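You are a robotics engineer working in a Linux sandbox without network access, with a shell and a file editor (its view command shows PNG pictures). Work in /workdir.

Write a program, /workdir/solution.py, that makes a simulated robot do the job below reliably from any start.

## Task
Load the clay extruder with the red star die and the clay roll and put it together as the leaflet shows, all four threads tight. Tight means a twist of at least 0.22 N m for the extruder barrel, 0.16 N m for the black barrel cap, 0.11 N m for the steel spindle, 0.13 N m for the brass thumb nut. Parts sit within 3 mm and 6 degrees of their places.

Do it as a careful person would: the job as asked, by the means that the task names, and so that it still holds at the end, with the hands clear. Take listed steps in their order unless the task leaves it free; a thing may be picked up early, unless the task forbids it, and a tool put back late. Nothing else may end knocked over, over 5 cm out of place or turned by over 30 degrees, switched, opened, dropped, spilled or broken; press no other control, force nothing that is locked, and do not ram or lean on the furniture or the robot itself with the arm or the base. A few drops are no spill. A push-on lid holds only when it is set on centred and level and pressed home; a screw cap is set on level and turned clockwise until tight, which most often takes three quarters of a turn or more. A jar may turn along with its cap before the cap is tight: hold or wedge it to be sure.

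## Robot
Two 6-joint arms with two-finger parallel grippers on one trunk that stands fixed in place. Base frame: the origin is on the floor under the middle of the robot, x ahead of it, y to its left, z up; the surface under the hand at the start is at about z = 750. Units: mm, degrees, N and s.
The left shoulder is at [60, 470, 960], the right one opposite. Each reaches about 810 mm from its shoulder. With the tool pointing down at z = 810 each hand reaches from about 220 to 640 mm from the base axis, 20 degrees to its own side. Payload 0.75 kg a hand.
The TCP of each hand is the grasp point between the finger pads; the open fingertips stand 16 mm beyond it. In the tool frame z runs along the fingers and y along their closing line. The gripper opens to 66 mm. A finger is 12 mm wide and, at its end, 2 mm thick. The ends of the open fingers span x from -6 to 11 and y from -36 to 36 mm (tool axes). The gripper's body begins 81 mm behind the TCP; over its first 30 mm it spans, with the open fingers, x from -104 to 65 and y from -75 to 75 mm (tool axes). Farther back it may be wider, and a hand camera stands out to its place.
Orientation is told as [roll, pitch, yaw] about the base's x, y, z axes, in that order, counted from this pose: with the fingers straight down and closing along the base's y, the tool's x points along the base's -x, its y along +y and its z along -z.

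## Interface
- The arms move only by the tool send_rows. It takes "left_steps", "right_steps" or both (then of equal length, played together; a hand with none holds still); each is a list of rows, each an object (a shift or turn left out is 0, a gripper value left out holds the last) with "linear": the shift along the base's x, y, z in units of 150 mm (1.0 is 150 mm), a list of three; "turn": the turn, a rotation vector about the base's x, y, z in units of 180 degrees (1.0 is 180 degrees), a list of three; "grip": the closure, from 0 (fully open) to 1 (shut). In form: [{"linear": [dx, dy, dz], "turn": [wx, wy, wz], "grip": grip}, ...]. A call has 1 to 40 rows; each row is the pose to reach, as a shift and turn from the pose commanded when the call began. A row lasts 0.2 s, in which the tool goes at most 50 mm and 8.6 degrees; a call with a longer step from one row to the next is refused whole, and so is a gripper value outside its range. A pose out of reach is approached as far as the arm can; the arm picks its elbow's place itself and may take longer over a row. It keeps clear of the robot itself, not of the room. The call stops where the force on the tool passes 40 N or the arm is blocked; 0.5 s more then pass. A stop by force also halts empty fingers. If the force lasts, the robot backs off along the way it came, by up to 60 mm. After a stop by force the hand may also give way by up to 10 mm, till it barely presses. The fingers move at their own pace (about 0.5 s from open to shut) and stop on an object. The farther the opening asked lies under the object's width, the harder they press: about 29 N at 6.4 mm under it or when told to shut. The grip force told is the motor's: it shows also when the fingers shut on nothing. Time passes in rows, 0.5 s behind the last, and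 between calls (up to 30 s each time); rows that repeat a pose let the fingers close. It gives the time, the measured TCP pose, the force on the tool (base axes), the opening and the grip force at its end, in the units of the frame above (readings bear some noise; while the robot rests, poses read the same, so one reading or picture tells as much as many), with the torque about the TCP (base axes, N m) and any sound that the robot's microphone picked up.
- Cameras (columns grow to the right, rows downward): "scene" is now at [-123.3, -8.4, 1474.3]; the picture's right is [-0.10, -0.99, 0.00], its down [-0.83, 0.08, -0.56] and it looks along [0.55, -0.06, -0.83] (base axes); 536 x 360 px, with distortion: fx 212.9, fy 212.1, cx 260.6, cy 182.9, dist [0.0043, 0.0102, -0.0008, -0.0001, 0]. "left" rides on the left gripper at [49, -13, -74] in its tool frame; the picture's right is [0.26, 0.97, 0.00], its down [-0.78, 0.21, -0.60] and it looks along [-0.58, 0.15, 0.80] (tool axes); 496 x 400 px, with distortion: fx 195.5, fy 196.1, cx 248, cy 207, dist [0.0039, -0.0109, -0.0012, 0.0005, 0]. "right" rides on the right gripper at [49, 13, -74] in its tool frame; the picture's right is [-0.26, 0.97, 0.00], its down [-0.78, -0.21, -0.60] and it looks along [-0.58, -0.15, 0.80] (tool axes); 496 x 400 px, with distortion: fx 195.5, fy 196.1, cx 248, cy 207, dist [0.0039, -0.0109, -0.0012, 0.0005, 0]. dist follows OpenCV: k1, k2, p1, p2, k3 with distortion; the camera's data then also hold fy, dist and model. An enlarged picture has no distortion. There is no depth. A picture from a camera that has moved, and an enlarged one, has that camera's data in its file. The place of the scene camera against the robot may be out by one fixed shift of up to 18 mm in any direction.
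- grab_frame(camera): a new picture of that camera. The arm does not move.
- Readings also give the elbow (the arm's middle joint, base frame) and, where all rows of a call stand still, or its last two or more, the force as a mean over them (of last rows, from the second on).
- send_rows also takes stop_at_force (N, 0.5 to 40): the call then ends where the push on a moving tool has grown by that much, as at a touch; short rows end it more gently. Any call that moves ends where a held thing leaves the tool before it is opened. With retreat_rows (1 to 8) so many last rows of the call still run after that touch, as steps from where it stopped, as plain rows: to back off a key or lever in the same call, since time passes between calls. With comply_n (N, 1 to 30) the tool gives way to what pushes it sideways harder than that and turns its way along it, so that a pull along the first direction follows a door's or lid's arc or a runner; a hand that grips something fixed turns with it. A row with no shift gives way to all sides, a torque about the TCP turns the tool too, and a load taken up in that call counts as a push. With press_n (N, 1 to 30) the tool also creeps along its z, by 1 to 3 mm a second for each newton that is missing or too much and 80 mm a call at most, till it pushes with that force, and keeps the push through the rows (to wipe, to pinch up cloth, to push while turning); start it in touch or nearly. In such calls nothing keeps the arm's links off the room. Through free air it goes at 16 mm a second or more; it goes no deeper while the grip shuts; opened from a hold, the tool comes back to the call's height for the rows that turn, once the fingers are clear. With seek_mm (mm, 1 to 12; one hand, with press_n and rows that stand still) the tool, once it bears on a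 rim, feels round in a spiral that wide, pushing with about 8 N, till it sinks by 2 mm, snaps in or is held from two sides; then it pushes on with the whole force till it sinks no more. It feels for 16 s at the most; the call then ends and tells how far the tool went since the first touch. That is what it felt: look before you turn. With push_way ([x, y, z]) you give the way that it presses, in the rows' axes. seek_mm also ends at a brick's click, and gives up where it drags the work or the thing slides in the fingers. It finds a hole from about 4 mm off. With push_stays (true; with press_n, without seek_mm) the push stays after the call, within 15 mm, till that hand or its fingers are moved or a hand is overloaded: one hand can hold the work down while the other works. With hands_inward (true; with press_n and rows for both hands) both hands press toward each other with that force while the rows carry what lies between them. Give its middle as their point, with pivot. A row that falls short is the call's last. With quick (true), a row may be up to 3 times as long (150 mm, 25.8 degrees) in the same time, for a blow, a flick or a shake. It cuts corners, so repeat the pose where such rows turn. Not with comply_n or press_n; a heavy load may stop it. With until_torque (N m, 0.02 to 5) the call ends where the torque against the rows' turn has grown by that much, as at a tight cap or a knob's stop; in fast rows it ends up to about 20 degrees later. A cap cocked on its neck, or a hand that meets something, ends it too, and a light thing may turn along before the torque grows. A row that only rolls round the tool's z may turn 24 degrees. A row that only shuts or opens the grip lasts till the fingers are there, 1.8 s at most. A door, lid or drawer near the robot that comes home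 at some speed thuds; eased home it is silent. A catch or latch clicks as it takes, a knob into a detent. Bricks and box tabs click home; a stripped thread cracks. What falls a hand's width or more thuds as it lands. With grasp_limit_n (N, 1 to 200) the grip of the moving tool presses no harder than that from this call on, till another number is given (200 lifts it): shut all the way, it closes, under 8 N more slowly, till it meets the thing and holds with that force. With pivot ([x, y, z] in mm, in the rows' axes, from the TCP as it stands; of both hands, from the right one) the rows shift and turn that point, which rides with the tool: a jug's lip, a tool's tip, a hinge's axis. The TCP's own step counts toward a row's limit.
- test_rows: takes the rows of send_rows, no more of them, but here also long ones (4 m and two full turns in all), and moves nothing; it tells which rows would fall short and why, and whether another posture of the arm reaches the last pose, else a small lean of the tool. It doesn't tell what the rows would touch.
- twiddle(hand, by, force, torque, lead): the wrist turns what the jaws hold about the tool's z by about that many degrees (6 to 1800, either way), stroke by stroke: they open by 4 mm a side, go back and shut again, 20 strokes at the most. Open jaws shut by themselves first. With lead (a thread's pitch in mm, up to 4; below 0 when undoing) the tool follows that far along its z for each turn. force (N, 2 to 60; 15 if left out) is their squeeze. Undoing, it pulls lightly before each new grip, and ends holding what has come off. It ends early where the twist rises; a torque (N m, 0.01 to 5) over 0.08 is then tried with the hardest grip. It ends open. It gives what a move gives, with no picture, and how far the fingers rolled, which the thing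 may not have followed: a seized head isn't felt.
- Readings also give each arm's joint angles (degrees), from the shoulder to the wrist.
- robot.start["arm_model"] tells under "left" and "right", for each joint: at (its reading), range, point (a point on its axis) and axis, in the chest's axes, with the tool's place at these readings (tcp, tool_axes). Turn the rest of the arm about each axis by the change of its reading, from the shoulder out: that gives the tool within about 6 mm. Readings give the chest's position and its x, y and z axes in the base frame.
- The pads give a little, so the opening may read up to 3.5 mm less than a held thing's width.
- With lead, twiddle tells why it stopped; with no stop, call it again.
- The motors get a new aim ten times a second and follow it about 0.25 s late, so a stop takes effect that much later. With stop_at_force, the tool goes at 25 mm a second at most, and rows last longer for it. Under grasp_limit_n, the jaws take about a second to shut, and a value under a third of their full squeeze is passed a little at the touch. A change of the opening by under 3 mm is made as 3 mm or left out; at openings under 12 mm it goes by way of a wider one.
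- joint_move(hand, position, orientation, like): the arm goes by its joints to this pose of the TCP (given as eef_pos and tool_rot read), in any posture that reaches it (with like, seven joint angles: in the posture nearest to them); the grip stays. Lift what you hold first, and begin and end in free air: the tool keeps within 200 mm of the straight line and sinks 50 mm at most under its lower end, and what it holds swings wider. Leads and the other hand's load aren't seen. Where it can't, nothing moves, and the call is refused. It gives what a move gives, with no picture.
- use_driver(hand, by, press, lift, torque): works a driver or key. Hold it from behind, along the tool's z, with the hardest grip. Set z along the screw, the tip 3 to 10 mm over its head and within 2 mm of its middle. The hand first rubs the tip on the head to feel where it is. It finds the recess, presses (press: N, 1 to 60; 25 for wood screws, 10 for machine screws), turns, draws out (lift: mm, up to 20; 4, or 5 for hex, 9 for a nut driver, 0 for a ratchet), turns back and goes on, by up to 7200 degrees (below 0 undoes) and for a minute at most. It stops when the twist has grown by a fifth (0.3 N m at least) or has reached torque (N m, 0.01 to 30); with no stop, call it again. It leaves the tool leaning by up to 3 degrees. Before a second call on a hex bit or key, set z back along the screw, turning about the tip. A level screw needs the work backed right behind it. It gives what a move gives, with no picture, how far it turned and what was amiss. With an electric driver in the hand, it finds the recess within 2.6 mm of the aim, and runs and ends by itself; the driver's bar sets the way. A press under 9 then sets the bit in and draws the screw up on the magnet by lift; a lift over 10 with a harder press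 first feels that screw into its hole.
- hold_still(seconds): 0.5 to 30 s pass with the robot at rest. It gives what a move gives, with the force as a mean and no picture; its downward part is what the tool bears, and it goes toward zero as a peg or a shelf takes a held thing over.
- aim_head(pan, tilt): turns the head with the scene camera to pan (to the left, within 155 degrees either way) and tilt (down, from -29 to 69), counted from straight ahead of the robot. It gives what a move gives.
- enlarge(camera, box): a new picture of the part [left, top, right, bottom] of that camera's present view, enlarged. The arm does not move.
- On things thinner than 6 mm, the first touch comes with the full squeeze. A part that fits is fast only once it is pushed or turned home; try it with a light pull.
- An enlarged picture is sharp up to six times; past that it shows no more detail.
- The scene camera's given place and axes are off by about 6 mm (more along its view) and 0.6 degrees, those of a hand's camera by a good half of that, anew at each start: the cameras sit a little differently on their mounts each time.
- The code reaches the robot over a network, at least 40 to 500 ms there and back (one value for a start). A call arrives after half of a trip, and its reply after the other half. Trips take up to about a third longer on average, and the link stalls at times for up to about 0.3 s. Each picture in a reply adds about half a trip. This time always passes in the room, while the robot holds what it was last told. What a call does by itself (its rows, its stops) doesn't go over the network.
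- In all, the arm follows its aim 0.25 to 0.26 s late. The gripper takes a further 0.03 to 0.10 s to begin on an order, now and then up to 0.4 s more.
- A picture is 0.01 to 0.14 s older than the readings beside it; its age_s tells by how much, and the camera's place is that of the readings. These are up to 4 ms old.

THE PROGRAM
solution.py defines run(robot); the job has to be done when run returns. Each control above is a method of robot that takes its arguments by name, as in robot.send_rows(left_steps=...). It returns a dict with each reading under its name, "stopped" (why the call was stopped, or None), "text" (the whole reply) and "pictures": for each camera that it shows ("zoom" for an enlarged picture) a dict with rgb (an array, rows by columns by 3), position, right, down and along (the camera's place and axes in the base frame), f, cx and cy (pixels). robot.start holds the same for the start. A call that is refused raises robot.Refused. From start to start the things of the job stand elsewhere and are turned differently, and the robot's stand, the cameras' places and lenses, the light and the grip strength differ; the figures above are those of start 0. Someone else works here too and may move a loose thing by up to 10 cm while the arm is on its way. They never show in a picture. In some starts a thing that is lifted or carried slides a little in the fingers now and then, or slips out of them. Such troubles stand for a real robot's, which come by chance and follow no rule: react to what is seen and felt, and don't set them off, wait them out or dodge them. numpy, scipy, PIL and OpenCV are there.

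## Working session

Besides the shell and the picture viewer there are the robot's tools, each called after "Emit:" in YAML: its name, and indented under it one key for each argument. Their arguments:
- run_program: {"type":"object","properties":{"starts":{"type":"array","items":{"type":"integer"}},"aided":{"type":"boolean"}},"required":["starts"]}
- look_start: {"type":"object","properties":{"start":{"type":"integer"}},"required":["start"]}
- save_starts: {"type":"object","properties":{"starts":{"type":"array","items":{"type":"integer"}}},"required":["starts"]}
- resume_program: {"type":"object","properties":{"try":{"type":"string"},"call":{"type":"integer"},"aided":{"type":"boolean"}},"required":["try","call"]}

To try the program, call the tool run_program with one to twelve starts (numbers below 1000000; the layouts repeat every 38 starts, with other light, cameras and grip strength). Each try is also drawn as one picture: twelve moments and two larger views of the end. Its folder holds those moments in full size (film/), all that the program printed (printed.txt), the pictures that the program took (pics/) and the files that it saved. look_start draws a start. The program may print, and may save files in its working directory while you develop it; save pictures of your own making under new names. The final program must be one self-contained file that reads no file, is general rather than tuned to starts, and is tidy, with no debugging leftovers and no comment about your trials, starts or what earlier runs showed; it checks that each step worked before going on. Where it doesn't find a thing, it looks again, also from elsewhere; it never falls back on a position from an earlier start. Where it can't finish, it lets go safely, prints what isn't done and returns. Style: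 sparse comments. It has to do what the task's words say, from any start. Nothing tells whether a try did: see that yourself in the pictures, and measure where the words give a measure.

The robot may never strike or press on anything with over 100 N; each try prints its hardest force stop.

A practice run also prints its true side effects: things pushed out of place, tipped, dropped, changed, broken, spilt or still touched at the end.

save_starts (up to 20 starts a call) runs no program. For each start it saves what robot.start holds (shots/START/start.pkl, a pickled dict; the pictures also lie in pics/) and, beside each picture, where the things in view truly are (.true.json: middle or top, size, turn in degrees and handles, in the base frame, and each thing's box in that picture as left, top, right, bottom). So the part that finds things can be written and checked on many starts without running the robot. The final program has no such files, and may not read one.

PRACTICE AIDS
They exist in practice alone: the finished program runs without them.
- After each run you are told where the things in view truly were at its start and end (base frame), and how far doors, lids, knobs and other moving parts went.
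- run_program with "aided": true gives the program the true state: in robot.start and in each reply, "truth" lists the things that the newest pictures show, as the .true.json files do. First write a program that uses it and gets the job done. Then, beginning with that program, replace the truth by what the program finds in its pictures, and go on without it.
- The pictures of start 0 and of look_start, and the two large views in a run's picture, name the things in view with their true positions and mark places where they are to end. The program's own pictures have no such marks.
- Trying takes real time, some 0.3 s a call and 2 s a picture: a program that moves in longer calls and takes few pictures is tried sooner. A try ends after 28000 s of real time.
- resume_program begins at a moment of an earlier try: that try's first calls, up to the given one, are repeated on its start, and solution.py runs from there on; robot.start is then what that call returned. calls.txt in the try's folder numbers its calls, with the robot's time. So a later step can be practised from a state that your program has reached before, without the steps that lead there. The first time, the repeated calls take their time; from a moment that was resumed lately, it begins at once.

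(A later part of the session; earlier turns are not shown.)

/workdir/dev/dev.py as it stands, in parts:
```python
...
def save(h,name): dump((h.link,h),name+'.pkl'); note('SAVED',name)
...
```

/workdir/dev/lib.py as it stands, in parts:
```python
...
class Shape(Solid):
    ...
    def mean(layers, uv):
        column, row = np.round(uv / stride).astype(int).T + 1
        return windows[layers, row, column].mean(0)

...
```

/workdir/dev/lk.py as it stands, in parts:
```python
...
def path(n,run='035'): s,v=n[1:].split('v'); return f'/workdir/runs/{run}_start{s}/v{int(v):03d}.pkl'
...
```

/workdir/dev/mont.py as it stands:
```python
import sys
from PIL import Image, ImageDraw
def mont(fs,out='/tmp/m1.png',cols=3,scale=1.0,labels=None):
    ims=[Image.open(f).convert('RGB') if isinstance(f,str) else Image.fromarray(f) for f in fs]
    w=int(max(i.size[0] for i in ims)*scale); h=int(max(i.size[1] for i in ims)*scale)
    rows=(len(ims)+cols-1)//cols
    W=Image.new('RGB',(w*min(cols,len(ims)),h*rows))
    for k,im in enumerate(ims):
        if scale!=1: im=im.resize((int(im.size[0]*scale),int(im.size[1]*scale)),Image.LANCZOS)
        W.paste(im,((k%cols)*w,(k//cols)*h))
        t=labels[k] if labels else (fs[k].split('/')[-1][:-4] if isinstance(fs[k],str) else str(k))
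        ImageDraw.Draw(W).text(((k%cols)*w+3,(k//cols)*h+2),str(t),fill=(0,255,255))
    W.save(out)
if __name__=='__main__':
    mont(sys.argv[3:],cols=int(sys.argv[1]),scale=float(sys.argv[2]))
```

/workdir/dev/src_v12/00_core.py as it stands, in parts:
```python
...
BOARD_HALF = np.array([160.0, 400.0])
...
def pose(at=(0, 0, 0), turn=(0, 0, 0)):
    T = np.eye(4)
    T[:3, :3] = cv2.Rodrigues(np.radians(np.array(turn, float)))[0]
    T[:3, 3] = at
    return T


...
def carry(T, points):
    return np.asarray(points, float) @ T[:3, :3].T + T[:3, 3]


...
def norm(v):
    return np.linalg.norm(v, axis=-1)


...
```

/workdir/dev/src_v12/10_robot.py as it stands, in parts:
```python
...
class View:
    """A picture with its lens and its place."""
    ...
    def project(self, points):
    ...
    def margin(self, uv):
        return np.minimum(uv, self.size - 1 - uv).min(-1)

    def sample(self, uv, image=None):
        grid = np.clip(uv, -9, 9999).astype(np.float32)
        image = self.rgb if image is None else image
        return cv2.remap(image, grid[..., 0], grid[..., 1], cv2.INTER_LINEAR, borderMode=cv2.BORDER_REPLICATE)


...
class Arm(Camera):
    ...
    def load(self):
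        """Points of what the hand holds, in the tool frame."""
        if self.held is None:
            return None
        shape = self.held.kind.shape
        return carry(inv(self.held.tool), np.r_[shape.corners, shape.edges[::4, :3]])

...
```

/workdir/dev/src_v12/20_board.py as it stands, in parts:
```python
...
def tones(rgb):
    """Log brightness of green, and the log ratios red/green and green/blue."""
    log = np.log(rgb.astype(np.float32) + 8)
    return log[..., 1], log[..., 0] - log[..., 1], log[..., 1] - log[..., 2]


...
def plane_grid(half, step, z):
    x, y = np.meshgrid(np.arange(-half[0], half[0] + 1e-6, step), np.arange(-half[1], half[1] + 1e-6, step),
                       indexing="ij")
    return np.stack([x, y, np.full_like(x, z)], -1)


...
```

View /tmp/m1.png

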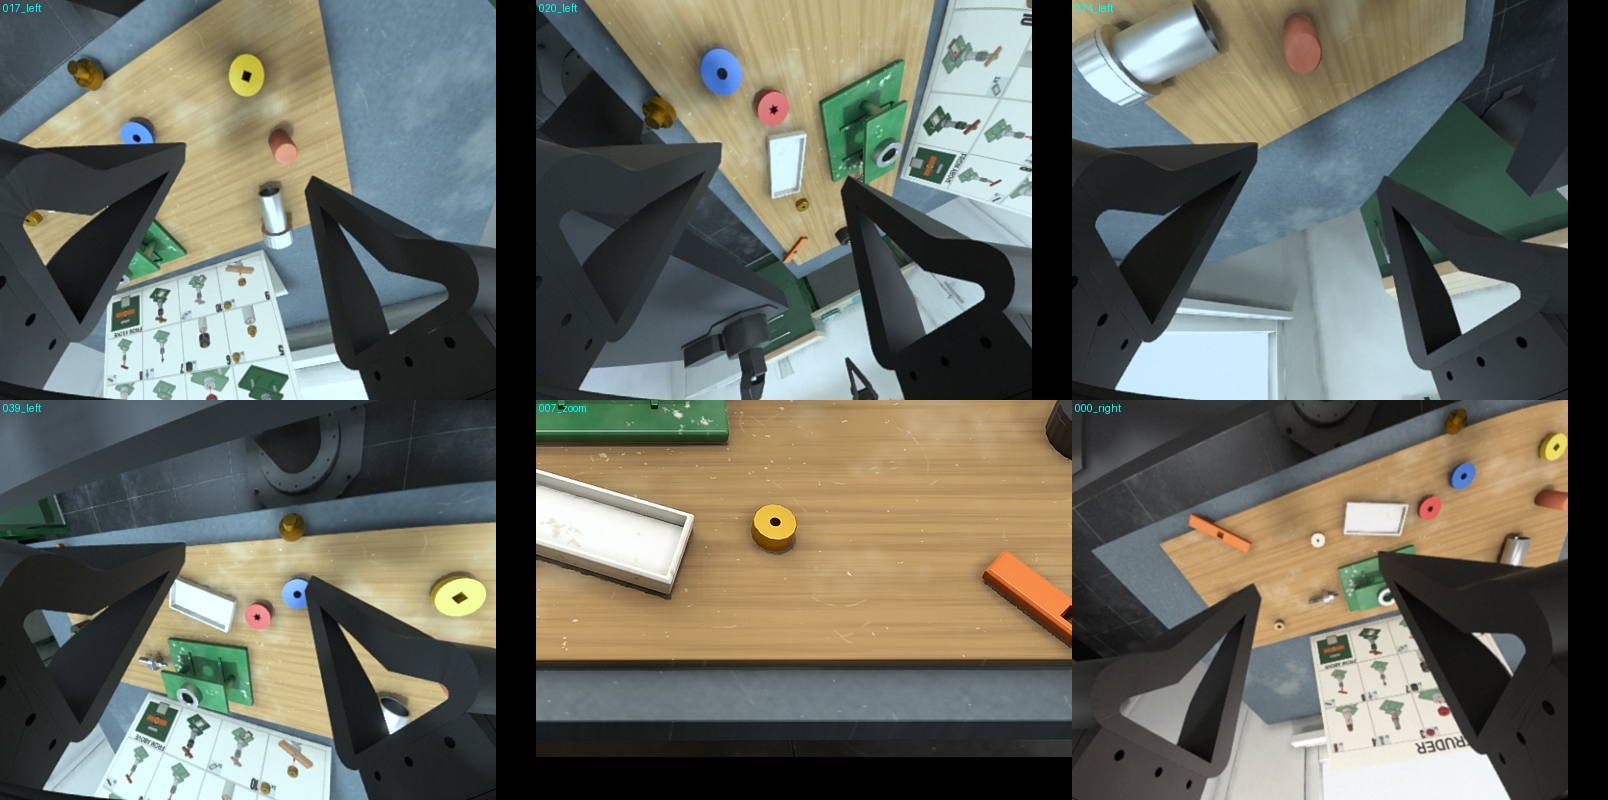

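```bash
cd /workdir/dev; cat src/60_survey.py; grep -n "woody\|tones(\|hues(\|\.colour(" src/*.py | cut -c1-170; cat lk.py
```

```text
# ---------------------------------------------------------------- finding the things with the scene camera

def paints(rgb, wood):
    """Where each colour is, judged against the board's wood. Glare pulls every colour toward white."""
    light, red, yellow = (a - b for a, b in zip(tones(cv2.GaussianBlur(rgb, (0, 0), 0.7)), tones(wood)))
    tint, burnt = red - 0.68 * yellow, rgb.min(2) > 205
    neutral = (yellow < -0.12) & (red > -0.26) & (red < 0.05) | burnt
    brass = (yellow > 0.18) & (red < 0.6 * yellow) | (tint < -0.09) & (red > -0.33) & (light > 0.1)
    dark = (light < -0.45) & (yellow < -0.05) & (red > -0.27) & (red < 0.05)
    masks = {"green": (tint < -0.11) & (red + 0.3 * yellow < -0.35),
             "red": (tint > 0.14) & (yellow < -0.21) & (yellow > -0.5),
             "clay": (tint > 0.12) & (yellow > -0.24) & (yellow < 0.6 * red - 0.11),
             "orange": (red > 0.12) & (red > 0.6 * yellow) & (yellow > 0.6 * red - 0.13),
             "brass": brass + 0.5 * burnt * ~brass,
             "yellow": brass | (red < -0.09) & (red > -0.36) & (yellow > -0.14) & (light > -0.5),
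             "black": dark | neutral & (light < -0.27) & (red > -0.23),
             "white": neutral & (light > -0.05),
             "pale": (yellow < -0.09) & (red > -0.33) & (light > -0.8),
             "paper": (yellow < -0.08) & (red > -0.24) & (light > -0.4),
             "grey": neutral & (light > -1.1),
             "blue": yellow < -0.6}
    return {name: (mask * (rgb.max(2) > 0)).astype(np.float32) for name, mask in masks.items()}


def footprint(view, solid, T, grow=0):
    mask = np.zeros(view.size[::-1], np.uint8)
    for piece in solid.pieces:
        uv = np.clip(view.project(carry(T, piece)), -9999, 9999)
        cv2.fillConvexPoly(mask, cv2.convexHull(uv.round().astype(np.int32)), 1)
    return cv2.dilate(mask, np.ones((2 * grow + 1,) * 2, np.uint8)) > 0


def faces_back(view, screens, stand):
    """Whether the dark face of the stop is at the wrong end of the rails, or is missing at the right one."""
    evidence = 0.0
    for sign, T in ((1, stand), (-1, stand @ spin(2, 180))):
        eye = carry(inv(T), view.eye) - (0, 43, 12)
        bands = [carry(T @ pose((0, 43.2 + 2.7 * np.sign(eye[1]), z), (90, 0, 0)), plane_grid((22, 1.5), 1.0, 0.0))
                 for z in (8.5, 15.5)]
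        free = in_sight(view, np.reshape(bands, (-1, 3)), screens + [(BRIDGE, T)])
        if abs(eye[1]) > 0.3 * norm(eye) and free.mean() > 0.7:
            floor, face = (np.median(tones(view.sample(view.project(band)))[0]) for band in bands)
            evidence += sign * (floor - face - 0.35)
    note("stop", evidence)
    return evidence < -0.05


def top_view(tiles, frame, low=(-260, -680), high=(400, 680)):
    """The tiles joined into one view straight down, at a pixel a millimetre on the board."""
    eye, axes = carry(inv(frame), tiles[0].eye), frame[:3, :3].T
    view = View({"rgb": np.zeros((high[0] - low[0], high[1] - low[1], 3), np.uint8), "f": eye[2],
                 "cx": high[1] - eye[1], "cy": high[0] - eye[0], "position": tiles[0].eye,
                 "right": -axes[1], "down": -axes[0], "along": -axes[2]})
    y, x = np.meshgrid(high[1] - np.arange(view.size[0]), high[0] - np.arange(view.size[1]))
    grid, best = carry(frame, np.stack([x, y, 0 * x], -1)), np.zeros(x.shape)
    for tile in tiles:
        uv = tile.project(grid)
        better = tile.margin(uv) > best
        view.rgb[better], best[better] = tile.sample(uv)[better], tile.margin(uv)[better]
    return view


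class Survey:
    """Finds things by colour and outline in one view."""

    def __init__(self, room, view, wood):
        self.room, self.view = room, view
        self.paints = paints(view.rgb, wood)
        self.screens, self.scores = [], {}
        v, u = np.indices(view.size[::-1])
        rays = np.dstack([(np.dstack([u, v]) - view.centre) / view.focal, np.ones(u.shape)]) @ view.pose[:3, :3].T
        ground = view.eye + rays * (TABLE_Z - view.eye[2]) / np.minimum(rays[..., 2:], -0.01)
        ahead, aside, _ = np.moveaxis(carry(inv(room.frame), ground), -1, 0)
        known = erode(view.rgb.max(2) > 0, 13)
        view.fields = [field * known for field in edge_fields(view)]
        self.open = known & (ahead > -200) & (ahead < 390) & (np.abs(aside) < np.minimum(650, 630 + ahead))
        self.behind_board = ahead > BOARD_HALF[0] + 20
        for solid, T in room.fixed:
            self.explain(solid, T)

    def explain(self, solid, T):
        self.screens.append((solid, T))
        self.open &= ~footprint(self.view, solid, T, 3)
        covered = footprint(self.view, solid, T, 1)
        for paint in self.paints.values():
            paint[covered] = 0

    def find_leaflet(self):
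        lean, view = spin(1, 26), copy.copy(self.view)
        view.fields = [field * self.behind_board for field in view.fields]
        poses = [self.room.frame @ pose((225, 0, TABLE_Z - BOARD_Z), (0, 0, yaw)) @ lean for yaw in range(-14, 15)]
        found = search(LEAFLET_FOOT, poses, view, (), 90, 2, self.paints["paper"])
        place = found[0][1] @ inv(lean)
        self.room.fixed.append((LEAFLET, place))
        self.explain(LEAFLET, place)

    def grounded(self, shape, T):
        """Slides the pose along the line of sight till it rests."""
        ray = carry(T, shape.middle) - self.view.eye
        moves = np.outer(np.arange(-40, 80, 0.5), ray / ray[2])
        return pose(moves[(self.room.clearance(shape, T, moves) > -0.3).argmax()]) @ T

    def lowest(self, kind, T):
        """The pose as it rests; a long flat thing that reaches over an edge lies with its middle lowest."""
        shape, poses = kind.shape, [T]
        if kind.period:
            flat = nudged(T, turn=np.degrees(np.cross(T[:3, 2], UP)), about=carry(T, shape.middle))
            poses += self.room.tipped([flat], carry(T, shape.middle), shape.radius, range(0, 15, 2))
        poses = [self.grounded(shape, T) for T in poses]
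        return min(poses, key=lambda G: carry(G, shape.middle)[2] - 1.5 * (G is poses[0]))

    def guesses(self, kind, spot, rests):
        poses, within = kind.lyings(spot, rests), min(kind.shape.radius, 30)
        return poses + self.room.tipped(filter(kind.upright, poses), spot, within, (-10, 15, 30, 45))

    def judge(self, kind, T):
        """Refines a guess; gives how well the picture bears it out, and the pose."""
        shape, loose = kind.shape, kind is not STAND
        tilt = 8 if loose and self.room.over_edge(carry(T, shape.middle), shape.radius / 1.5) is not None else 0.2
        T = self.lowest(kind, T) if loose else shift(z=BOARD_Z - T[2, 3]) @ T
        support, T = fit_shape(shape, T, self.view, self.screens, (tilt, tilt, 6, 5, 5, 0.3), (4, 2.5, 1.6))
        T = self.lowest(kind, T) if loose else T
        skin = carry(T, shape.skin)
        free = in_sight(self.view, skin, self.screens)
        if free.mean() < 0.25:
            return 0.0, T
        colour = self.view.sample(self.view.project(skin[free])[None], self.paints[kind.colour]).mean()
        body, halo = footprint(self.view, shape, T, 2), footprint(self.view, shape, T, 6)
        spill = self.paints[kind.colour][halo & ~body].mean()
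        support *= 1.0 if min(abs(T[2, 2] - rest[2, 2]) for rest in kind.rests) < 0.06 else 0.93
        return support * (0.3 + 0.7 * min(1.3 * colour, 1)) * (1 - spill) * min(free.mean() + 0.4, 1), T

    def spots(self, kind, count):
        """Middles of clusters of edges, those of the right colour first."""
        size = int(1.4 * kind.shape.radius * pixels_per_mm(self.view, self.room.frame[:3, 3])) | 1
        ways = [cv2.blur(field * (field > 0.3) * self.open, (size, size)) for field in edge_fields(self.view)]
        rounded = sum(ways) - np.abs(sum(way * np.exp(0.25j * np.pi * k) for k, way in enumerate(ways))) / 0.8
        paint = self.paints[kind.colour]
        around = np.maximum(cv2.blur(paint, (3 * size, size)), cv2.blur(paint, (size, 3 * size)))
        paint = np.maximum(cv2.blur(paint * self.open, (size, size)) - around, 0)
        density = cv2.GaussianBlur(np.sqrt(np.maximum(rounded + 0.2 * sum(ways), 0)) * (paint + 0.06), (0, 0), size / 6)
        height = BOARD_Z + carry(kind.rests[0], kind.shape.middle)[2]
        for _ in range(count):
            _, peak, _, uv = cv2.minMaxLoc(density)
            if peak < 0.003:
                break
            cv2.circle(density, uv, size, 0, -1)
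            ray = self.view.ray(np.array(uv))
            yield self.view.eye + ray * (height - self.view.eye[2]) / ray[2]

    def find(self, kind, last=None):
        """(score, pose); the place where the thing was last seen has the benefit of the doubt."""
        best = (0.0, None) if last is None else self.judge(kind, last)
        if best[0] > 0.55:
            return best[0] + 0.25, best[1]
        for rests, trust in ((kind.rests[:1], 1.0), (kind.rests[1:], 0.88)):
            for rank, spot in enumerate(self.spots(kind, 12) if rests and best[0] < 0.7 else ()):
                found = search(kind.shape, self.guesses(kind, spot, rests), self.view, (),
                               10 + kind.shape.radius / 3, 2, self.paints[kind.colour])
                judged = [self.judge(kind, T) for _, T in found[:6 if kind is STAND else 3]]
                best = max([best] + [(trust * score, T) for score, T in judged], key=first)
                if best[0] > (0.85 if rank < 5 else 0.55):
                    break
        return best

    def find_all(self, kinds, least):
        """Places of these things; the clearest are settled first, so that no spot is taken twice."""
        places = {}
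        for wanted in (0.65, least):
            found = {kind: self.find(kind, self.room.places.get(kind)) for kind in kinds if kind not in places}
            while found and max(map(first, found.values())) > wanted:
                kind = max(found, key=lambda kind: found[kind][0])
                note("survey", kind, *found[kind])
                self.scores[kind], places[kind] = found.pop(kind)
                self.explain(kind.shape, places[kind])
                covered = footprint(self.view, kind.shape, places[kind])
                for other, (_, T) in list(found.items()):
                    if T is not None and (covered & footprint(self.view, other.shape, T)).any():
                        found[other] = self.find(other, T)
        return places
src/20_board.py:5:def tones(rgb):
src/20_board.py:11:def woody(rgb):
src/20_board.py:12:    light, red, yellow = tones(cv2.GaussianBlur(rgb, (0, 0), 0.8))
src/20_board.py:57:        self.bare = erode(woody(self.top) & (np.abs(local[..., :2]) < BOARD_HALF).all(-1), 3)
src/20_board.py:61:        wood = woody(seen) & self.bare[::4, ::4]
src/20_board.py:78:            wood = (woody(view.sample(uv)) & (view.margin(uv) > 0)).astype(np.float32)
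src/20_board.py:130:        wanted = tones(cv2.GaussianBlur(self.top, (0, 0), 1.5)[::3, ::3])[1:]
src/20_board.py:139:            for seen, known in zip(tones(view.sample(uv))[1:], wanted):
src/20_board.py:157:        wood = erode(woody(view.rgb), 5).astype(np.uint8)
src/60_survey.py:7:    light, red, yellow = (a - b for a, b in zip(tones(cv2.GaussianBlur(rgb, (0, 0), 0.7)), tones(wood)))
src/60_survey.py:44:            floor, face = (np.median(tones(view.sample(view.project(band)))[0]) for band in bands)
src/70_hands.py:34:    rim, face = (tones(view.sample(view.project(carry(facing, circle(r, 13, 48)[None, :, :3]))))[0] for r in (4.3, 5.9))
src/70_hands.py:107:        return Survey(self.room, view, self.board.colour(view))
src/80_job.py:34:def hues(view, T):
src/80_job.py:36:    return tones(view.sample(view.project(carry(T, plane_grid((9, 9), 1.0, 0.0)))))[1:]
src/80_job.py:175:        pale = view.sample(view.project(points)[None], paints(view.rgb, self.board.colour(view))["pale"])[0]
src/80_job.py:194:            red, yellow = hues(self.look(self.head, BARREL, [barrel], 0).view, barrel @ shift(z=92))
src/80_job.py:201:        return support * np.mean(hues(look.view, seen @ shift(z=18))[0] > 0.15) if kind is DIE else support, seen
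exec(open('/workdir/dev/dv.py').read()); exec(open('/workdir/dev/dev.py').read())
import glob,collections,re
note=lambda *a:None
def dumps(pat='035_*',kind=None):
    for f in sorted(glob.glob(f'/workdir/runs/{pat}/v*.pkl')):
        if kind is None or glob.glob(f[:-4]+'_'+kind+'.jpg'): yield f
def short(f): p=f.split('/'); return p[-2].replace('_start','s')[3:]+'v'+p[-1][1:4]
def path(n,run='035'): s,v=n[1:].split('v'); return f'/workdir/runs/{run}_start{s}/v{int(v):03d}.pkl'
class D:
    def __init__(s,f):
        s.f=f; s.name=short(f); s.view,s.screens,s.kind,s.by,s.across,s.axes,s.finds,s.places=load(f); s.look=Look(s.view,s.screens,s.across,s.axes)
        s.support,s.T=max([f[4:] for f in s.finds],key=first) if s.finds else (0,None)
def show(items,cols=5,scale=0.6,out='/tmp/m1.png'):
    """items: (view,[(shape,T)],screens,label)"""
    ims=[]
    for v,it,sc,label in items:
        im=overlay(v,it,screens=sc)[...,::-1].copy()
        im=cv2.resize(im,(int(496*scale),int(496*scale*items[0][0].size[1]/items[0][0].size[0])),interpolation=cv2.INTER_AREA)
        cv2.putText(im,label,(3,13),0,0.42,(0,0,0),3); cv2.putText(im,label,(3,13),0,0.42,(255,255,255),1); ims.append(im)
    while len(ims)%cols: ims.append(0*ims[0])
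    cv2.imwrite(out,np.vstack([np.hstack(ims[i:i+cols]) for i in range(0,len(ims),cols)]))
```

```bash
cd /workdir/dev; cat src/30_shapes.py; cat src/50_room.py
```

```text
# ---------------------------------------------------------------- shapes and their edges in pictures

def circle(radius, z, count=None, x=0.0):
    """An edge as rows of a point and the step to the next one."""
    count = count or int(np.clip(radius * 2.4, 16, 48))
    a = np.linspace(0, 2 * np.pi, count, endpoint=False)
    cos, sin, step = np.cos(a), np.sin(a), 2 * np.pi * radius / count
    return np.c_[x + radius * cos, radius * sin, np.full(count, z), -step * sin, step * cos, np.zeros(count)]


def segment(a, b, step=3.0):
    a, b = np.array(a, float), np.array(b, float)
    count = int(np.clip(norm(b - a) / step, 4, 20))
    return np.c_[a + np.outer((np.arange(count) + 0.5) / count, b - a), np.tile((b - a) / count, (count, 1))]


def rectangle(x0, x1, y0, y1, z):
    corners = [(x0, y0, z), (x1, y0, z), (x1, y1, z), (x0, y1, z)]
    return np.concatenate([segment(corners[k - 1], corners[k]) for k in range(4)])


class Solid:
    """A union of convex pieces, each given by its corner points."""

    def __init__(self, pieces):
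        self.pieces = [np.array(piece, float) for piece in pieces]
        planes = [np.unique(ConvexHull(piece).equations.round(5), axis=0) for piece in self.pieces]
        self.starts = np.cumsum([0] + [len(p) for p in planes[:-1]])
        self.planes = np.concatenate(planes)
        self.corners = np.concatenate(self.pieces)
        self.middle = (self.corners.min(0) + self.corners.max(0)) / 2
        self.radius = norm(self.corners - self.middle).max()

    def gap(self, points):
        """A lower bound of each point's distance; negative inside."""
        heights = points @ self.planes[:, :3].T + self.planes[:, 3]
        return np.maximum.reduceat(heights, self.starts, axis=-1).min(-1)

    def hides(self, points, eye, grow=-0.15):
        near, far = (p @ self.planes[:, :3].T + self.planes[:, 3] - grow for p in (points, eye))
        cut = near / np.where(near == far, 1e-9, near - far)
        enter = np.maximum.reduceat(np.where(near > 0, np.where(far > 0, 2, cut), 0), self.starts, axis=-1)
        leave = np.minimum.reduceat(np.where(far > 0, cut, 1), self.starts, axis=-1)
        return (enter < leave).any(-1)


def drum_corners(radius, low, high, x=0.0):
    return np.r_[circle(radius, low, 20, x), circle(radius, high, 20, x)][:, :3]


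def block_corners(*limits):
    return np.array(list(itertools.product(limits[:2], limits[2:4], limits[4:])), float)


class Shape(Solid):
    """Drums (radius, low, high, x) and blocks (x0, x1, y0, y1, z0, z1), with further edges drawn on them."""

    def __init__(self, drums=(), blocks=(), marks=(), rounding=0.0, rims=True):
        self.drums = [tuple(drum) + (0.0,) * (4 - len(drum)) for drum in drums]
        super().__init__([drum_corners(*drum) for drum in self.drums] + [block_corners(*b) for b in blocks])
        lines = [(edges, 0 * UP, 0 * UP) for edges in marks]
        for radius, low, high, x in self.drums if rims else ():
            for z, face in ((low, -UP), (high, UP)):
                lines.append((circle(radius, z, x=x), circle(radius, 0)[:, :3] / radius, face))
        for limits in np.reshape(blocks, (-1, 3, 2)) if rims else ():
            for axis, i, j in itertools.product(range(3), (0, 1), (0, 1)):
                along, one, other = np.roll(np.eye(3), -axis, 0)
                corner = one * limits[:, i] + other * limits[:, j]
                ends = [corner + along * limits[:, k] for k in (0, 1)]
                lines.append((segment(*ends), one * (2 * i - 1), other * (2 * j - 1)))
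        self.edges = np.concatenate([edges for edges, _, _ in lines])
        self.faces = np.concatenate([np.stack(np.broadcast_arrays(edges[:, :3], a, b)[1:], 1) for edges, a, b in lines])
        beyond = self.edges[:, None, :3] + 0.5 * self.faces - 0.4 * self.faces[:, ::-1]
        self.faces *= rounding * (self.gap(beyond) > 0).all(1)[:, None, None]
        self.skin = self.spread_points(0.8)

    def spread_points(self, inset, step=4.0):
        """Points just under the surface."""
        low, high = self.corners.min(0), self.corners.max(0)
        step = max(step, self.radius / 11)
        axes = [np.linspace(a + inset, b - inset, int((b - a) / step) + 2) for a, b in zip(low, high)]
        points = np.stack(np.meshgrid(*axes), -1).reshape(-1, 3)
        gap = self.gap(points)
        return points[(gap < -inset / 2) & (gap > -step)]

    def outline(self, eye):
        """The edge points that can be seen from there, with their directions."""
        facing = np.einsum("nij,nj->ni", self.faces, eye - self.edges[:, :3])
        shares = unit(np.where((facing > 0).all(1, keepdims=True), 1.0, np.abs(facing[:, ::-1])))
        edges, insets = [self.edges], [np.einsum("ni,nij->nj", shares - 1, self.faces)]
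        for radius, low, high, x in self.drums:
            d = eye[:2] - [x, 0]
            if norm(d) > radius + 1:
                for a in np.arctan2(d[1], d[0]) + np.array([-1, 1]) * np.arccos(radius / norm(d)):
                    foot = [x + radius * np.cos(a), radius * np.sin(a)]
                    edges.append(segment(foot + [low], foot + [high]))
                    insets.append(0 * edges[-1][:, :3])
        edges, insets = np.concatenate(edges), np.concatenate(insets)
        return np.c_[edges[:, :3] + insets, edges[:, 3:]][~self.hides(edges[:, :3], eye)]


def detail(whole, shape):
    """A piece of a larger solid, to be fitted by itself."""
    shape.hides = whole.hides
    return shape


def tapered_square(*levels):
    """Corners and edges of a post with these (half width, height)."""
    rings = [[(x * half, y * half, z) for x, y in ((1, 1), (-1, 1), (-1, -1), (1, -1))] for half, z in levels]
    edges = [segment(ring[k - 1], ring[k], 1.2) for ring in rings for k in range(4)]
    edges += [segment(a, b, 1.0) for low, high in zip(rings, rings[1:]) for a, b in zip(low, high)]
    return np.reshape(rings, (-1, 3)), edges


def in_sight(view, points, screens):
    """Which points are in the picture and not behind one of the screens, each a solid and its pose."""
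    free = (view.margin(view.project(points)) > 3) & ((points - view.eye) @ view.pose[:3, 2] > 5)
    for solid, T in screens:
        if free.any():
            back = inv(T)
            free[free] = ~solid.hides(carry(back, points[free]), carry(back, view.eye), grow=0.8)
    return free


def drawn(shape, T, view, screens=()):
    """Visible edge points in the shape's frame, their pixels, the normals there and their shares of the whole."""
    edges = shape.outline(carry(inv(T), view.eye))
    edges = edges[in_sight(view, carry(T, edges[:, :3]), screens)]
    uv = view.project(carry(T, edges[:, :3]))
    along = view.project(carry(T, edges[:, :3] + 0.02 * edges[:, 3:])) - uv
    return edges[:, :3], uv, unit(along)[:, ::-1] * [1, -1], norm(along) / max(norm(along).sum(), 1e-9)


def pixels_per_mm(view, points):
    return view.focal[0] / np.maximum((points - view.eye) @ view.pose[:3, 2], 10)


def shading(view):
    """Brightness and colour channels in which a step of 1 is a clear edge."""
    if not hasattr(view, "shading"):
        log = np.log(cv2.GaussianBlur(view.rgb.astype(np.float32), (0, 0), 0.7) + 25)
        view.shading = np.dstack([5 * log.mean(2), 9 * (log[..., 0] - log[..., 1]), 7 * (log[..., 1] - log[..., 2])])
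    return view.shading


def nearest_edges(view, uv, normals, reach, length):
    """Offset along each normal to the likeliest edge, and that edge's strength between 0 and 1."""
    offsets = np.arange(-np.ceil(reach) - 5, np.ceil(reach) + 5.1, 0.5)
    line = uv[:, None] + normals[:, None] * offsets[:, None]
    aside = length * normals[:, None, ::-1] * [1, -1]
    halves = [sum(view.sample(line + k * way * aside, shading(view)) for k in (0.35, 1)) / 2 for way in (1, -1)]
    sharp, soft = (gaussian_filter1d(halves, s, axis=2, order=1, mode="nearest") for s in (1.4, 7.0))
    step = 9 * np.sqrt(np.maximum((sharp - 0.7 * soft).prod(0).sum(-1), 0))
    middle, before, after = step[:, 1:-1], step[:, :-2], step[:, 2:]
    strength = middle / (middle + 0.5) * ((middle >= before) & (middle >= after)) * (np.abs(offsets[1:-1]) <= reach)
    best = (strength * np.exp(-0.7 * (offsets[1:-1] / reach) ** 2)).argmax(1)
    b, m, a, s = (v[np.arange(len(uv)), best] for v in (before, middle, after, strength))
    return offsets[1:-1][best] + 0.25 * np.clip((b - a) / np.minimum(b - 2 * m + a, -1e-6), -1, 1), s


def fit_shape(shape, T, view, screens, spread, reaches, axes=np.eye(3)):
    """Fits a pose to edges; spread holds the prior's turns and shifts along the axes.

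    Gives the share of the visible edges that the picture bears out, also in the worst direction, and the pose."""
    prior, basis = T, np.kron(np.eye(2), axes)
    H = basis / np.square(spread) @ basis.T
    for reach in reaches:
        points, uv, normals, shares = drawn(shape, T, view, screens)
        if len(points) < 8:
            return 0.0, T
        scales = pixels_per_mm(view, carry(T, points))
        scale = min(np.median(scales), 6.0)
        zoom, pixels = np.maximum(scales / scale, 0.8), max(reach * scale, 1.5)
        offset, strength = nearest_edges(view, uv, normals * zoom[:, None], pixels, np.clip(scale, 1.2, 4))
        target, noise = np.sum(uv * normals, 1) + offset * zoom, pixels * zoom / 3
        for _ in range(4):
            centre, world = carry(T, shape.middle), carry(T, points)
            uv = view.project(world)
            slope = np.stack([np.sum((view.project(world + 0.1 * d) - uv) * normals, 1) for d in np.eye(3)], 1) * 10
            J, r = np.c_[np.cross(world - centre, slope) * np.pi / 180, slope], target - np.sum(uv * normals, 1)
            weighted = J * (strength / (1 + (r / noise) ** 2) ** 2 / (2 * noise) ** 2)[:, None]
            back = np.r_[turn_between(T, prior), carry(prior, shape.middle) - centre]
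            x = np.linalg.solve(H + weighted.T @ J, H @ back + weighted.T @ r)
            T = nudged(T, x[3:], x[:3], centre)
    hits = np.clip(2.6 * strength - 0.35, 0, 1) * (np.abs(r) < 2.6 * noise)
    borne, every, few = (normals.T * hits * shares) @ normals, (normals.T * shares) @ normals, np.eye(2) / len(hits)
    worst = np.linalg.eigvals(np.linalg.solve(every + few, borne + hits @ shares * few)).real.min()
    return (hits @ shares + worst) / 2, T


def pooled(field, stride, pad):
    size = (stride + 1) | 1
    field = cv2.GaussianBlur(cv2.dilate(field, np.ones((size, size), np.uint8)), (0, 0), 0.4 * stride)
    return np.pad(field[::stride, ::stride], pad)


def edge_fields(view):
    """Edge strength in eight directions."""
    if not hasattr(view, "fields"):
        sharp = 0.6 * (shading(view) - 0.7 * cv2.GaussianBlur(shading(view), (0, 0), 3.5))
        gx, gy = cv2.Sobel(sharp, -1, 1, 0), cv2.Sobel(sharp, -1, 0, 1)
        xx, xy, yy = ((a * b).sum(2) for a, b in ((gx, gx), (gx, gy), (gy, gy)))
        step, angle = np.sqrt(xx + yy), np.arctan2(2 * xy, xx - yy)
        strength = step ** 2 / (step ** 2 + 0.16) * (step > 0.75 * cv2.dilate(step, np.ones((5, 5), np.uint8)))
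        view.fields = [(strength * np.maximum(np.cos(angle - k * np.pi / 4), 0) ** 3).astype(np.float32)
                       for k in range(8)]
    return view.fields


def search(shape, poses, view, screens, span, step, paint=None, across=UP):
    """Slides each pose's outline over the picture. Gives (score, pose moved square to `across`), best first."""
    scale = pixels_per_mm(view, carry(poses[0], shape.middle))
    stride = max(int(round(step * scale)), 1)
    cells = int(span * scale / stride) + 1
    fields = [pooled(field, stride, cells + 1) for field in edge_fields(view)]
    fields = [field - 0.7 * cv2.blur(field, (13, 13)) for field in fields]
    if paint is not None:
        fields.append(np.pad(cv2.blur(paint, (stride, stride))[::stride, ::stride], cells + 1))
    windows = np.lib.stride_tricks.sliding_window_view(np.array(fields), (2 * cells + 1,) * 2, axis=(1, 2))

    def around(layers, uv):
        column, row = np.round(uv / stride).astype(int).T + 1
        return windows[layers, row, column]

    found = []
    for T in poses:
        _, uv, normals, shares = drawn(shape, T, view, screens)
        if len(uv) < 12:
            continue
        ways = np.round(np.arctan2(normals[:, 1], normals[:, 0]) * 8 / np.pi).astype(int) % 8
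        score = np.tensordot(shares, around(ways, uv), 1)
        if paint is not None:
            skin = carry(T, shape.skin[::len(shape.skin) // 90 + 1])
            score = score + 0.4 * around(8, np.clip(view.project(skin), 0, view.size - 1)).mean(0)
        moved = (np.array(np.unravel_index(score.argmax(), score.shape))[::-1] - cells) * stride
        middle = carry(T, shape.middle)
        ray = view.ray(view.project(middle) + moved)
        found.append((score.max(), pose(view.eye + ray * ((middle - view.eye) @ across) / (ray @ across) - middle) @ T))
    return sorted(found, key=lambda pair: -pair[0])


class Look:
    """A picture and the solids that hide things in it. Poses are sought square to `across`, fitted along `axes`."""

    def __init__(self, view, screens, across=UP, axes=np.eye(3)):
        self.view, self.screens, self.across, self.axes = view, screens, across, axes

    def fit(self, shape, T, spread, reaches=(2.5, 1.5, 0.8, 0.45)):
        return fit_shape(shape, T, self.view, self.screens, spread, reaches, self.axes)

    def find(self, shape, guesses, span, spread):
        """(support, pose) of the best fit within span of a guess; the first guess is favoured."""
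        found = [T for some in (guesses[:1], guesses[1:]) if some for _, T in search(
            shape, some, self.view, self.screens, span, 0.6, across=self.across)[:min(4 + len(some) // 8, 16)]]
        fits = [self.fit(shape, T, spread) for T in found + guesses[:1]]
        counts = [len(drawn(shape, T, self.view, self.screens)[0]) for _, T in fits]
        fits = [(support * min(count / 30, 1) ** 0.5, T) for (support, T), count in zip(fits, counts)]

        def merit(fit):
            moved = norm(carry(fit[1], shape.middle) - carry(guesses[0], shape.middle))
            return fit[0] - min(0.008 * (moved + norm(turn_between(guesses[0], fit[1]))), 0.1)

        return max(fits, key=merit)


# ---------------------------------------------------------------- what is in the way

def loft(near, far):
    """Corners between two rectangles, each (x0, x1, y0, y1, z)."""
    return np.array([[(x, y, r[4]) for x in r[:2] for y in r[2:4]] for r in (near, far)], float).reshape(8, 3)


def lattice(corners, step):
    """Points over the faces of a loft."""
    box = corners.reshape(2, 2, 2, 3)
    counts = [int(norm(np.diff(box, axis=k)).max() / step) + 2 for k in range(3)]
    t = np.stack(np.meshgrid(*(np.linspace(0, 1, n) for n in counts)), -1).reshape(-1, 3)
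    t = t[((t == 0) | (t == 1)).any(1)]
    a, b, c = (np.c_[1 - t[:, k], t[:, k]] for k in range(3))
    return np.einsum("ni,nj,nk,ijkd->nd", a, b, c, box)


FINGER_CUTS = (-3.5, 8.5, 0, 2, 16), (-11, 19, 1.5, 13, -30), (-13, 27, 4, 24, -42), (-19, 40, 7, 25, -81)
FINGER_LOFTS = [loft(near, far) for near, far in zip(FINGER_CUTS, FINGER_CUTS[1:])]
BODY_LOFTS = [loft((-30, 35, -75, 75, -81), (-30, 35, -75, 75, -125)),
              loft((-106, -30, -32, 32, -81), (-114, -30, -34, 34, -155)),
              loft((35, 66, -35, 35, -66), (35, 70, -35, 35, -115)),
              loft((-40, 40, -42, 42, -125), (-35, 35, -35, 35, -235))]
FINGERS = [Solid([corners * [1, side, 1] for corners in FINGER_LOFTS]) for side in (1, -1)]
BODY = Solid(BODY_LOFTS)
FINGER_POINTS = np.concatenate([lattice(corners, step) for corners, step in zip(FINGER_LOFTS, (9, 20, 22))])
BODY_POINTS = np.concatenate([lattice(corners, 30) for corners in BODY_LOFTS])
FOREARM_SOLID = Solid([block_corners(-32, 32, -32, 32, -30, FOREARM)])
PLATFORM = Solid([block_corners(-360, 126, -700, 700, -360, -123)])
BOARD_SOCKET = Solid([drum_corners(13, 0, 16)])
LEAFLET_FOOT = Shape([], [(0, 2, -210, 210, 0, 45)],
                     [segment((0, y, 0), end) for y in (-210, 210) for end in ((0, 0, 0), (0, y, 70))], rims=False)
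LEAFLET = Solid([loft((-12, 200, -218, 218, 0), (118, 200, -218, 218, 272))])


def finger_screens(tool, width):
    return [(finger, tool @ shift(y=side * width / 2)) for finger, side in zip(FINGERS, (1, -1))]


def hand_points(width):
    """Points over the gripper in the tool frame, and the room that each needs."""
    finger = FINGER_POINTS + [0, width / 2, 0]
    points = np.r_[finger, finger * [1, -1, 1], BODY_POINTS]
    return points, np.minimum(0.08 * (FINGER_TIP - points[:, 2]), 10)


class Room:
    """The furniture and the places of the things."""

    def __init__(self, frame, arms):
        self.frame, self.arms = frame, arms
        self.ground = [(Solid([block_corners(-200, 900, -900, 900, -90, TABLE_Z - BOARD_Z)]), frame),
                       (Solid([block_corners(-160, 160, -400, 400, -20, 0)]), frame)]
        self.fixed = [(BOARD_SOCKET, frame @ shift(100, -260))]
        self.places = {}

    def terraces(self):
        """The raised flats on which things can lie, each the pose of its top and its half sizes."""
        stand = [(self.places[STAND] @ shift(z=12), (77, 57))] if STAND in self.places else []
        return [(self.frame, BOARD_HALF)] + stand

    def clearance(self, shape, T, moves=np.zeros((1, 3))):
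        """How high a thing hovers after each of the moves."""
        points = carry(T, np.r_[shape.edges[::2, :3], shape.corners]) + moves[:, None]
        floor = np.full(points.shape[:2], TABLE_Z)
        for top, half in self.terraces():
            floor[(np.abs(carry(inv(top), points)[..., :2]) < half).all(-1)] = top[2, 3]
        return (points[..., 2] - floor).min(1)

    def over_edge(self, point, within):
        """The way down from a terrace, if its edge is that near."""
        nearest = (within, None)
        for top, half in self.terraces():
            local = carry(inv(top), point)[:2]
            beyond = np.abs(local) - half
            axis = beyond.argmax()
            nearest = min(nearest, (abs(beyond[axis]), np.sign(local[axis]) * top[:3, axis]), key=first)
        return nearest[1]

    def tipped(self, poses, spot, within, tilts):
        """These poses tipped over an edge near the spot."""
        outward = self.over_edge(spot, within)
        if outward is None:
            return []
        return [nudged(T, turn=np.cross(UP, outward) * tilt, about=spot) for T in poses for tilt in tilts]

    def things(self, but=()):
        return [(kind.shape, T) for kind, T in self.places.items() if kind not in but]

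    def obstacles(self, arm, but=(), parked=False):
        left, right = (carry(each.base(), shoulder(each.side)) for each in self.arms)
        platform = pose((left + right) / 2, (0, 0, heading(left - right) - 90))
        solids = self.ground + self.fixed + self.things(but) + [(PLATFORM, platform)]
        for other in self.arms:
            if other is not arm and not parked:
                solids += finger_screens(other.tool, other.width) + [(BODY, other.tool)]
                solids.append((FOREARM_SOLID, other.base() @ links(other.side, other.joints)[1]))
        return solids

    @staticmethod
    def gaps(points, needs, solids, most=30.0):
        """The least room to spare for each set of points."""
        spare = np.full(points.shape[:-1], most)
        for solid, T in solids:
            local = carry(inv(T), points)
            near = ((local > solid.corners.min(0) - most) & (local < solid.corners.max(0) + most)).all(-1)
            if near.any():
                spare[near] = np.minimum(spare[near], solid.gap(local[near]))
        return (spare - needs).min(-1)

    def arm_gaps(self, arm, q, width, solids, load=None):
        _, elbow, wrist, tool = (arm.base() @ T for T in links(arm.side, np.atleast_2d(q)))
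        points, needs = hand_points(width)
        if load is not None:
            points, needs = np.r_[points, load], np.r_[needs, np.zeros(len(load))]
        points = np.einsum("nij,pj->npi", tool[:, :3, :3], points) + tool[:, None, :3, 3]
        forearm = np.stack([wrist[:, :3, 3] * (1 - t) + elbow[:, :3, 3] * t for t in (0.2, 0.4, 0.6)], 1)
        return np.minimum(self.gaps(points, needs, solids), self.gaps(forearm, 30.0, solids, 60.0))

    def passable(self, arm, a, b, ends, margin):
        """Whether the arm can swing from a to b; it may pass closer to things near the ends of its whole way."""
        q = np.r_[ends, np.linspace(a, b, int(np.max(np.abs(b - a) / [1.5, 1.5, 1.5, 4, 4, 7])) + 2)]
        gaps, where = self.arm_gaps(arm, q, arm.width, self.obstacles(arm), arm.load()), forward(arm.side, q)[:, :3, 3]
        wanted = np.minimum(*(gaps[k] - 1.5 + margin / 140 * norm(where - where[k]) for k in (0, 1)))
        return (gaps >= np.minimum(wanted, margin)).all()

    def route(self, arm, goal):
        """Postures by which the arm gets there without touching anything."""
        ends = np.array([arm.joints, goal])
        if self.passable(arm, *ends, ends, 14):
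            return [goal]
        stops = np.array([q for end in (*ends, ends.mean(0)) for q in self.postures_above(arm, end)])
        wrists_kept = [np.c_[stops[:, :3], np.tile(end[3:], (len(stops), 1))] for end in ends]
        stops = np.concatenate([stops, arm.trail[-6:], *wrists_kept])
        stops = np.r_[ends, np.unique(stops[within_limits(stops) & (np.abs(stops[:, 4]) > 5)], axis=0)]
        gaps = self.arm_gaps(arm, stops, arm.width, self.obstacles(arm), arm.load())
        for margin in (14, 6):
            free = stops[gaps >= min(gaps[:2].min(), margin)]
            way = shortest_way(np.abs(free[:, None] - free) @ [3, 3, 3, 1, 1, 0.5] + 40,
                               lambda a, b: self.passable(arm, free[a], free[b], ends, margin))
            if way:
                return free[way]
        raise Trouble(f"no free way for the {arm.name} arm")

    @staticmethod
    def postures_above(arm, q):
        tool = arm.tool_at(q)
        back = unit((shoulder(arm.side) - tool[:3, 3]) * [1, 1, 0])
        for lift in (8, 18, 32):
            yield q - [0, lift, 0, 0, 0, 0]
        for up, away, aside in ((50, 0, 0), (50, 60, 0), (120, 30, 0), (130, 130, 0), (230, 80, 0),
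                                (40, 40, 80), (40, 40, -80)):
            yield arm.posture_near(nudged(tool, up * UP + away * back + aside * np.cross(UP, back)), q)
        yield np.r_[q[0], arm.home[1:]]


def shortest_way(lengths, passable):
    """The nodes that lead from node 0 to node 1; an edge is tested only when it is needed."""
    checked = set()
    for _ in range(500):
        distances, nexts = dijkstra(lengths, indices=1, return_predecessors=True)
        if np.isinf(distances[0]):
            break
        way = [0]
        while way[-1] != 1:
            way.append(nexts[way[-1]])
        for a, b in zip(way, way[1:]):
            if (a, b) not in checked and not passable(a, b):
                lengths[a, b] = lengths[b, a] = np.inf
                break
            checked.add((a, b))
        else:
            return way[1:]
    return None


def within_limits(q, margin=3.0):
    with np.errstate(invalid="ignore"):
        return ((q > JOINT_LOW + margin) & (q < JOINT_HIGH - margin)).all(-1)
```

```bash
cd /workdir/dev; cat > /tmp/casts.py <<'E'
exec(open('/workdir/dev/lk.py').read())
import json
def shot(f):
    d=json.load(open(f[:-4]+'.json')); d['rgb']=cv2.imread(f)[...,::-1]; return View(d)
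seen=set(); rows=[]
for d in sorted(glob.glob('/workdir/runs/0[345]*_start*')):
    s=int(d.split('start')[-1])
    if s in seen or not os.path.exists(d+'/s000.pkl'): continue
    try: frame=load(d+'/s000.pkl')[2]
    except Exception as e: continue
    pts=carry(frame,plane_grid(BOARD_HALF-30,6.0,0.0)).reshape(-1,3)
    out=[]
    for cam in ('scene','left','right'):
        fs=sorted(glob.glob(d+f'/pics/*_{cam}.png'))[1:2 if cam=='scene' else 13]
        vals=[]
        for f in fs:
            v=shot(f); uv=v.project(pts); ok=(v.margin(uv)>3)&((pts-v.eye)@v.pose[:3,2]>5)
            if ok.sum()<200: continue
            c=v.sample(uv[ok][None])[0]; c=c[c.max(1)>90]
            if len(c)>100: vals.append(np.median(np.array(tones(c)),1))
        out.append(np.median(vals,0) if vals else np.full(3,np.nan))
    seen.add(s); rows.append(np.r_[s,np.concatenate(out)])
rows=np.array(rows); np.save('/tmp/casts.npy',rows)
print(len(rows))
for k,cam in enumerate(('scene','left','right')):
    a=rows[:,1+3*k:4+3*k]
    print(cam,'mean',np.nanmean(a,0),'sd',np.nanstd(a,0).round(3),'min',np.nanmin(a,0),'max',np.nanmax(a,0),'red/yellow min',np.sort(a[:,1]/a[:,2])[:5])
np.set_printoptions(precision=2)
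for r in rows[np.argsort(np.minimum(rows[:,5]/rows[:,6],rows[:,8]/rows[:,9]))][:10]: print(r)
print()
for r in rows[np.argsort(rows[:,2]/rows[:,3])][[0,1,2,3,-4,-3,-2,-1]]: print(r)
E
python3 /tmp/casts.py; cat dv.py
```

```text
80
scene mean [5.11 0.22 0.37] sd [0.09 0.03 0.03] min [4.92 0.16 0.28] max [5.29 0.29 0.47] red/yellow min [0.46 0.48 0.48 0.5  0.51]
left mean [5.18 0.2  0.36] sd [0.1  0.03 0.03] min [4.98 0.07 0.28] max [5.36 0.28 0.43] red/yellow min [0.26 0.41 0.41 0.44 0.45]
right mean [5.19 0.2  0.35] sd [0.09 0.03 0.03] min [4.93 0.13 0.29] max [5.4  0.3  0.42] red/yellow min [0.35 0.46 0.47 0.47 0.48]
[41.    5.21  0.23  0.38  5.14  0.27  0.4   5.4   0.13  0.37]
[89.    5.15  0.18  0.33  5.21  0.13  0.31  5.32  0.15  0.3 ]
[133.     5.18   0.26   0.47   5.36   0.18   0.43   5.2    0.24   0.41]
[16.    5.06  0.26  0.38  5.02  0.15  0.33  5.02  0.16  0.33]
[56.    5.09  0.25  0.39  5.32  0.13  0.29  5.28  0.21  0.31]
[43.    5.05  0.23  0.37  5.24  0.2   0.38  5.32  0.18  0.39]
[82.    5.12  0.29  0.47  5.31  0.2   0.4   5.16  0.19  0.41]
[91.    5.14  0.21  0.38  5.32  0.17  0.35  5.25  0.19  0.38]
[130.     5.09   0.2    0.4    5.31   0.18   0.35   5.23   0.16   0.33]
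[85.    5.16  0.23  0.34  5.29  0.17  0.32  5.38  0.14  0.3 ]

[12.    5.12  0.16  0.35  5.36  0.15  0.31  5.26  0.19  0.36]
[77.    5.25  0.19  0.39  5.16  0.22  0.34  5.15  0.23  0.39]
[120.     5.08   0.19   0.41   5.27   0.2    0.4    5.26   0.22   0.41]
[130.     5.09   0.2    0.4    5.31   0.18   0.35   5.23   0.16   0.33]
[9.   5.18 0.2  0.3  5.22 0.22 0.34 5.07 0.18 0.32]
[46.    5.08  0.26  0.36  5.29  0.22  0.35  5.2   0.2   0.34]
[51.    5.02  0.27  0.37  5.11  0.26  0.35  5.13  0.21  0.34]
[127.     5.21   0.2    0.28   5.12   0.19   0.29   5.08   0.19   0.29]
import os
os.makedirs('/tmp/dv',exist_ok=True); _cwd=os.getcwd(); os.chdir('/tmp/dv')
exec(''.join(open(f).read() for f in sorted(__import__('glob').glob('/workdir/dev/src/*.py')))); exec(open('/workdir/dev/hooks.py').read()); os.chdir(_cwd)
import sys; sys.path.insert(0,"/workdir/dev")
from mont import mont
```

```bash
cd /workdir/dev; cat > /tmp/casts2.py <<'E'
exec(open('/workdir/dev/lk.py').read())
import json
def shot(f):
    d=json.load(open(f[:-4]+'.json')); d['rgb']=cv2.imread(f)[...,::-1]; return View(d)
rows=np.load('/tmp/casts.npy'); out=[]
for r in rows:
    d=[x for x in sorted(glob.glob(f'/workdir/runs/0[345]*_start{int(r[0])}')) if os.path.exists(x+'/s000.pkl')][0]
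    o=[]
    for cam in ('scene','left','right'):
        v=shot(d+f'/pics/000_{cam}.png'); c=v.rgb.reshape(-1,3); c=c[(c.max(1)>60)&(c.max(1)<245)]
        t=np.array(tones(c))[1:].T
        m=np.zeros(2)
        for w in (0.3,0.2,0.12,0.08,0.08): m=np.median(t[norm(t-m)<w],0)
        o.append(m)
    out.append(np.concatenate(o))
out=np.array(out)
for k,cam in enumerate(('scene','left','right')):
    a=rows[:,2+3*k:4+3*k]; b=out[:,2*k:2*k+2]; e=a-b
    print(cam,'grey mean',b.mean(0).round(3),'sd',b.std(0).round(3),'resid mean',np.nanmean(e,0).round(3),'sd',np.nanstd(e,0).round(3),'min',np.nanmin(e,0),'max',np.nanmax(e,0))
i=list(rows[:,0]).index(162); print(rows[i],out[i])
d='/workdir/runs/052_start162'; frame=load(d+'/s000.pkl')[2]; pts=carry(frame,plane_grid(BOARD_HALF-30,6.0,0.0)).reshape(-1,3)
for f in sorted(glob.glob(d+'/pics/*_left.png'))[:13]+sorted(glob.glob(d+'/pics/*_zoom.png'))[:8]+sorted(glob.glob(d+'/pics/*_scene.png')):
    v=shot(f); uv=v.project(pts); ok=(v.margin(uv)>3)&((pts-v.eye)@v.pose[:3,2]>5); c=v.sample(uv[ok][None])[0]; c=c[c.max(1)>90]
    print(f[-13:],np.median(np.array(tones(c)),1))
E
python3 /tmp/casts2.py
```

```text
scene grey mean [0.03 0.03] sd [0.03 0.03] resid mean [0.2  0.34] sd [0.01 0.02] min [0.16 0.29] max [0.21 0.37]
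left grey mean [0.01 0.03] sd [0.04 0.04] resid mean [0.19 0.33] sd [0.03 0.04] min [0.11 0.26] max [0.29 0.42]
right grey mean [0.02 0.04] sd [0.03 0.04] resid mean [0.18 0.31] sd [0.03 0.02] min [0.08 0.26] max [0.3 0.4]
[162.     4.97   0.19   0.37   5.2    0.07   0.28    nan    nan    nan] [-0.01  0.   -0.11 -0.04  0.01  0.03]
/000_left.png [5.23 0.08 0.28]
/017_left.png [5.19 0.08 0.29]
/020_left.png [5.16 0.07 0.28]
/024_left.png [4.93 0.08 0.29]
/028_left.png [5.25 0.08 0.28]
/032_left.png [5.24 0.07 0.28]
/036_left.png [5.02 0.08 0.3 ]
/039_left.png [5.23 0.06 0.28]
/043_left.png [5.24 0.08 0.28]
/047_left.png [5.2  0.07 0.28]
/050_left.png [5.2  0.06 0.27]
/054_left.png [5.02 0.07 0.3 ]
/057_left.png [5.09 0.08 0.29]
/006_zoom.png [5.11 0.19 0.37]
/007_zoom.png [5.05 0.19 0.37]
/008_zoom.png [5.05 0.19 0.36]
/009_zoom.png [5.05 0.2  0.37]
/010_zoom.png [5.05 0.19 0.37]
/011_zoom.png [5.02 0.19 0.37]
/012_zoom.png [5.04 0.2  0.37]
/013_zoom.png [5.02 0.2  0.38]
000_scene.png [5.17 0.19 0.35]
005_scene.png [4.97 0.19 0.37]
061_scene.png [5.12 0.19 0.35]
117_scene.png [4.93 0.2  0.37]
170_scene.png [4.98 0.19 0.36]
224_scene.png [4.98 0.19 0.36]
225_scene.png [4.98 0.19 0.36]
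226_scene.png [4.98 0.19 0.36]
227_scene.png [4.98 0.19 0.37]
228_scene.png [4.98 0.19 0.36]
229_scene.png [4.98 0.19 0.36]
230_scene.png [4.98 0.19 0.36]
231_scene.png [4.98 0.19 0.37]
232_scene.png [4.98 0.19 0.37]
```

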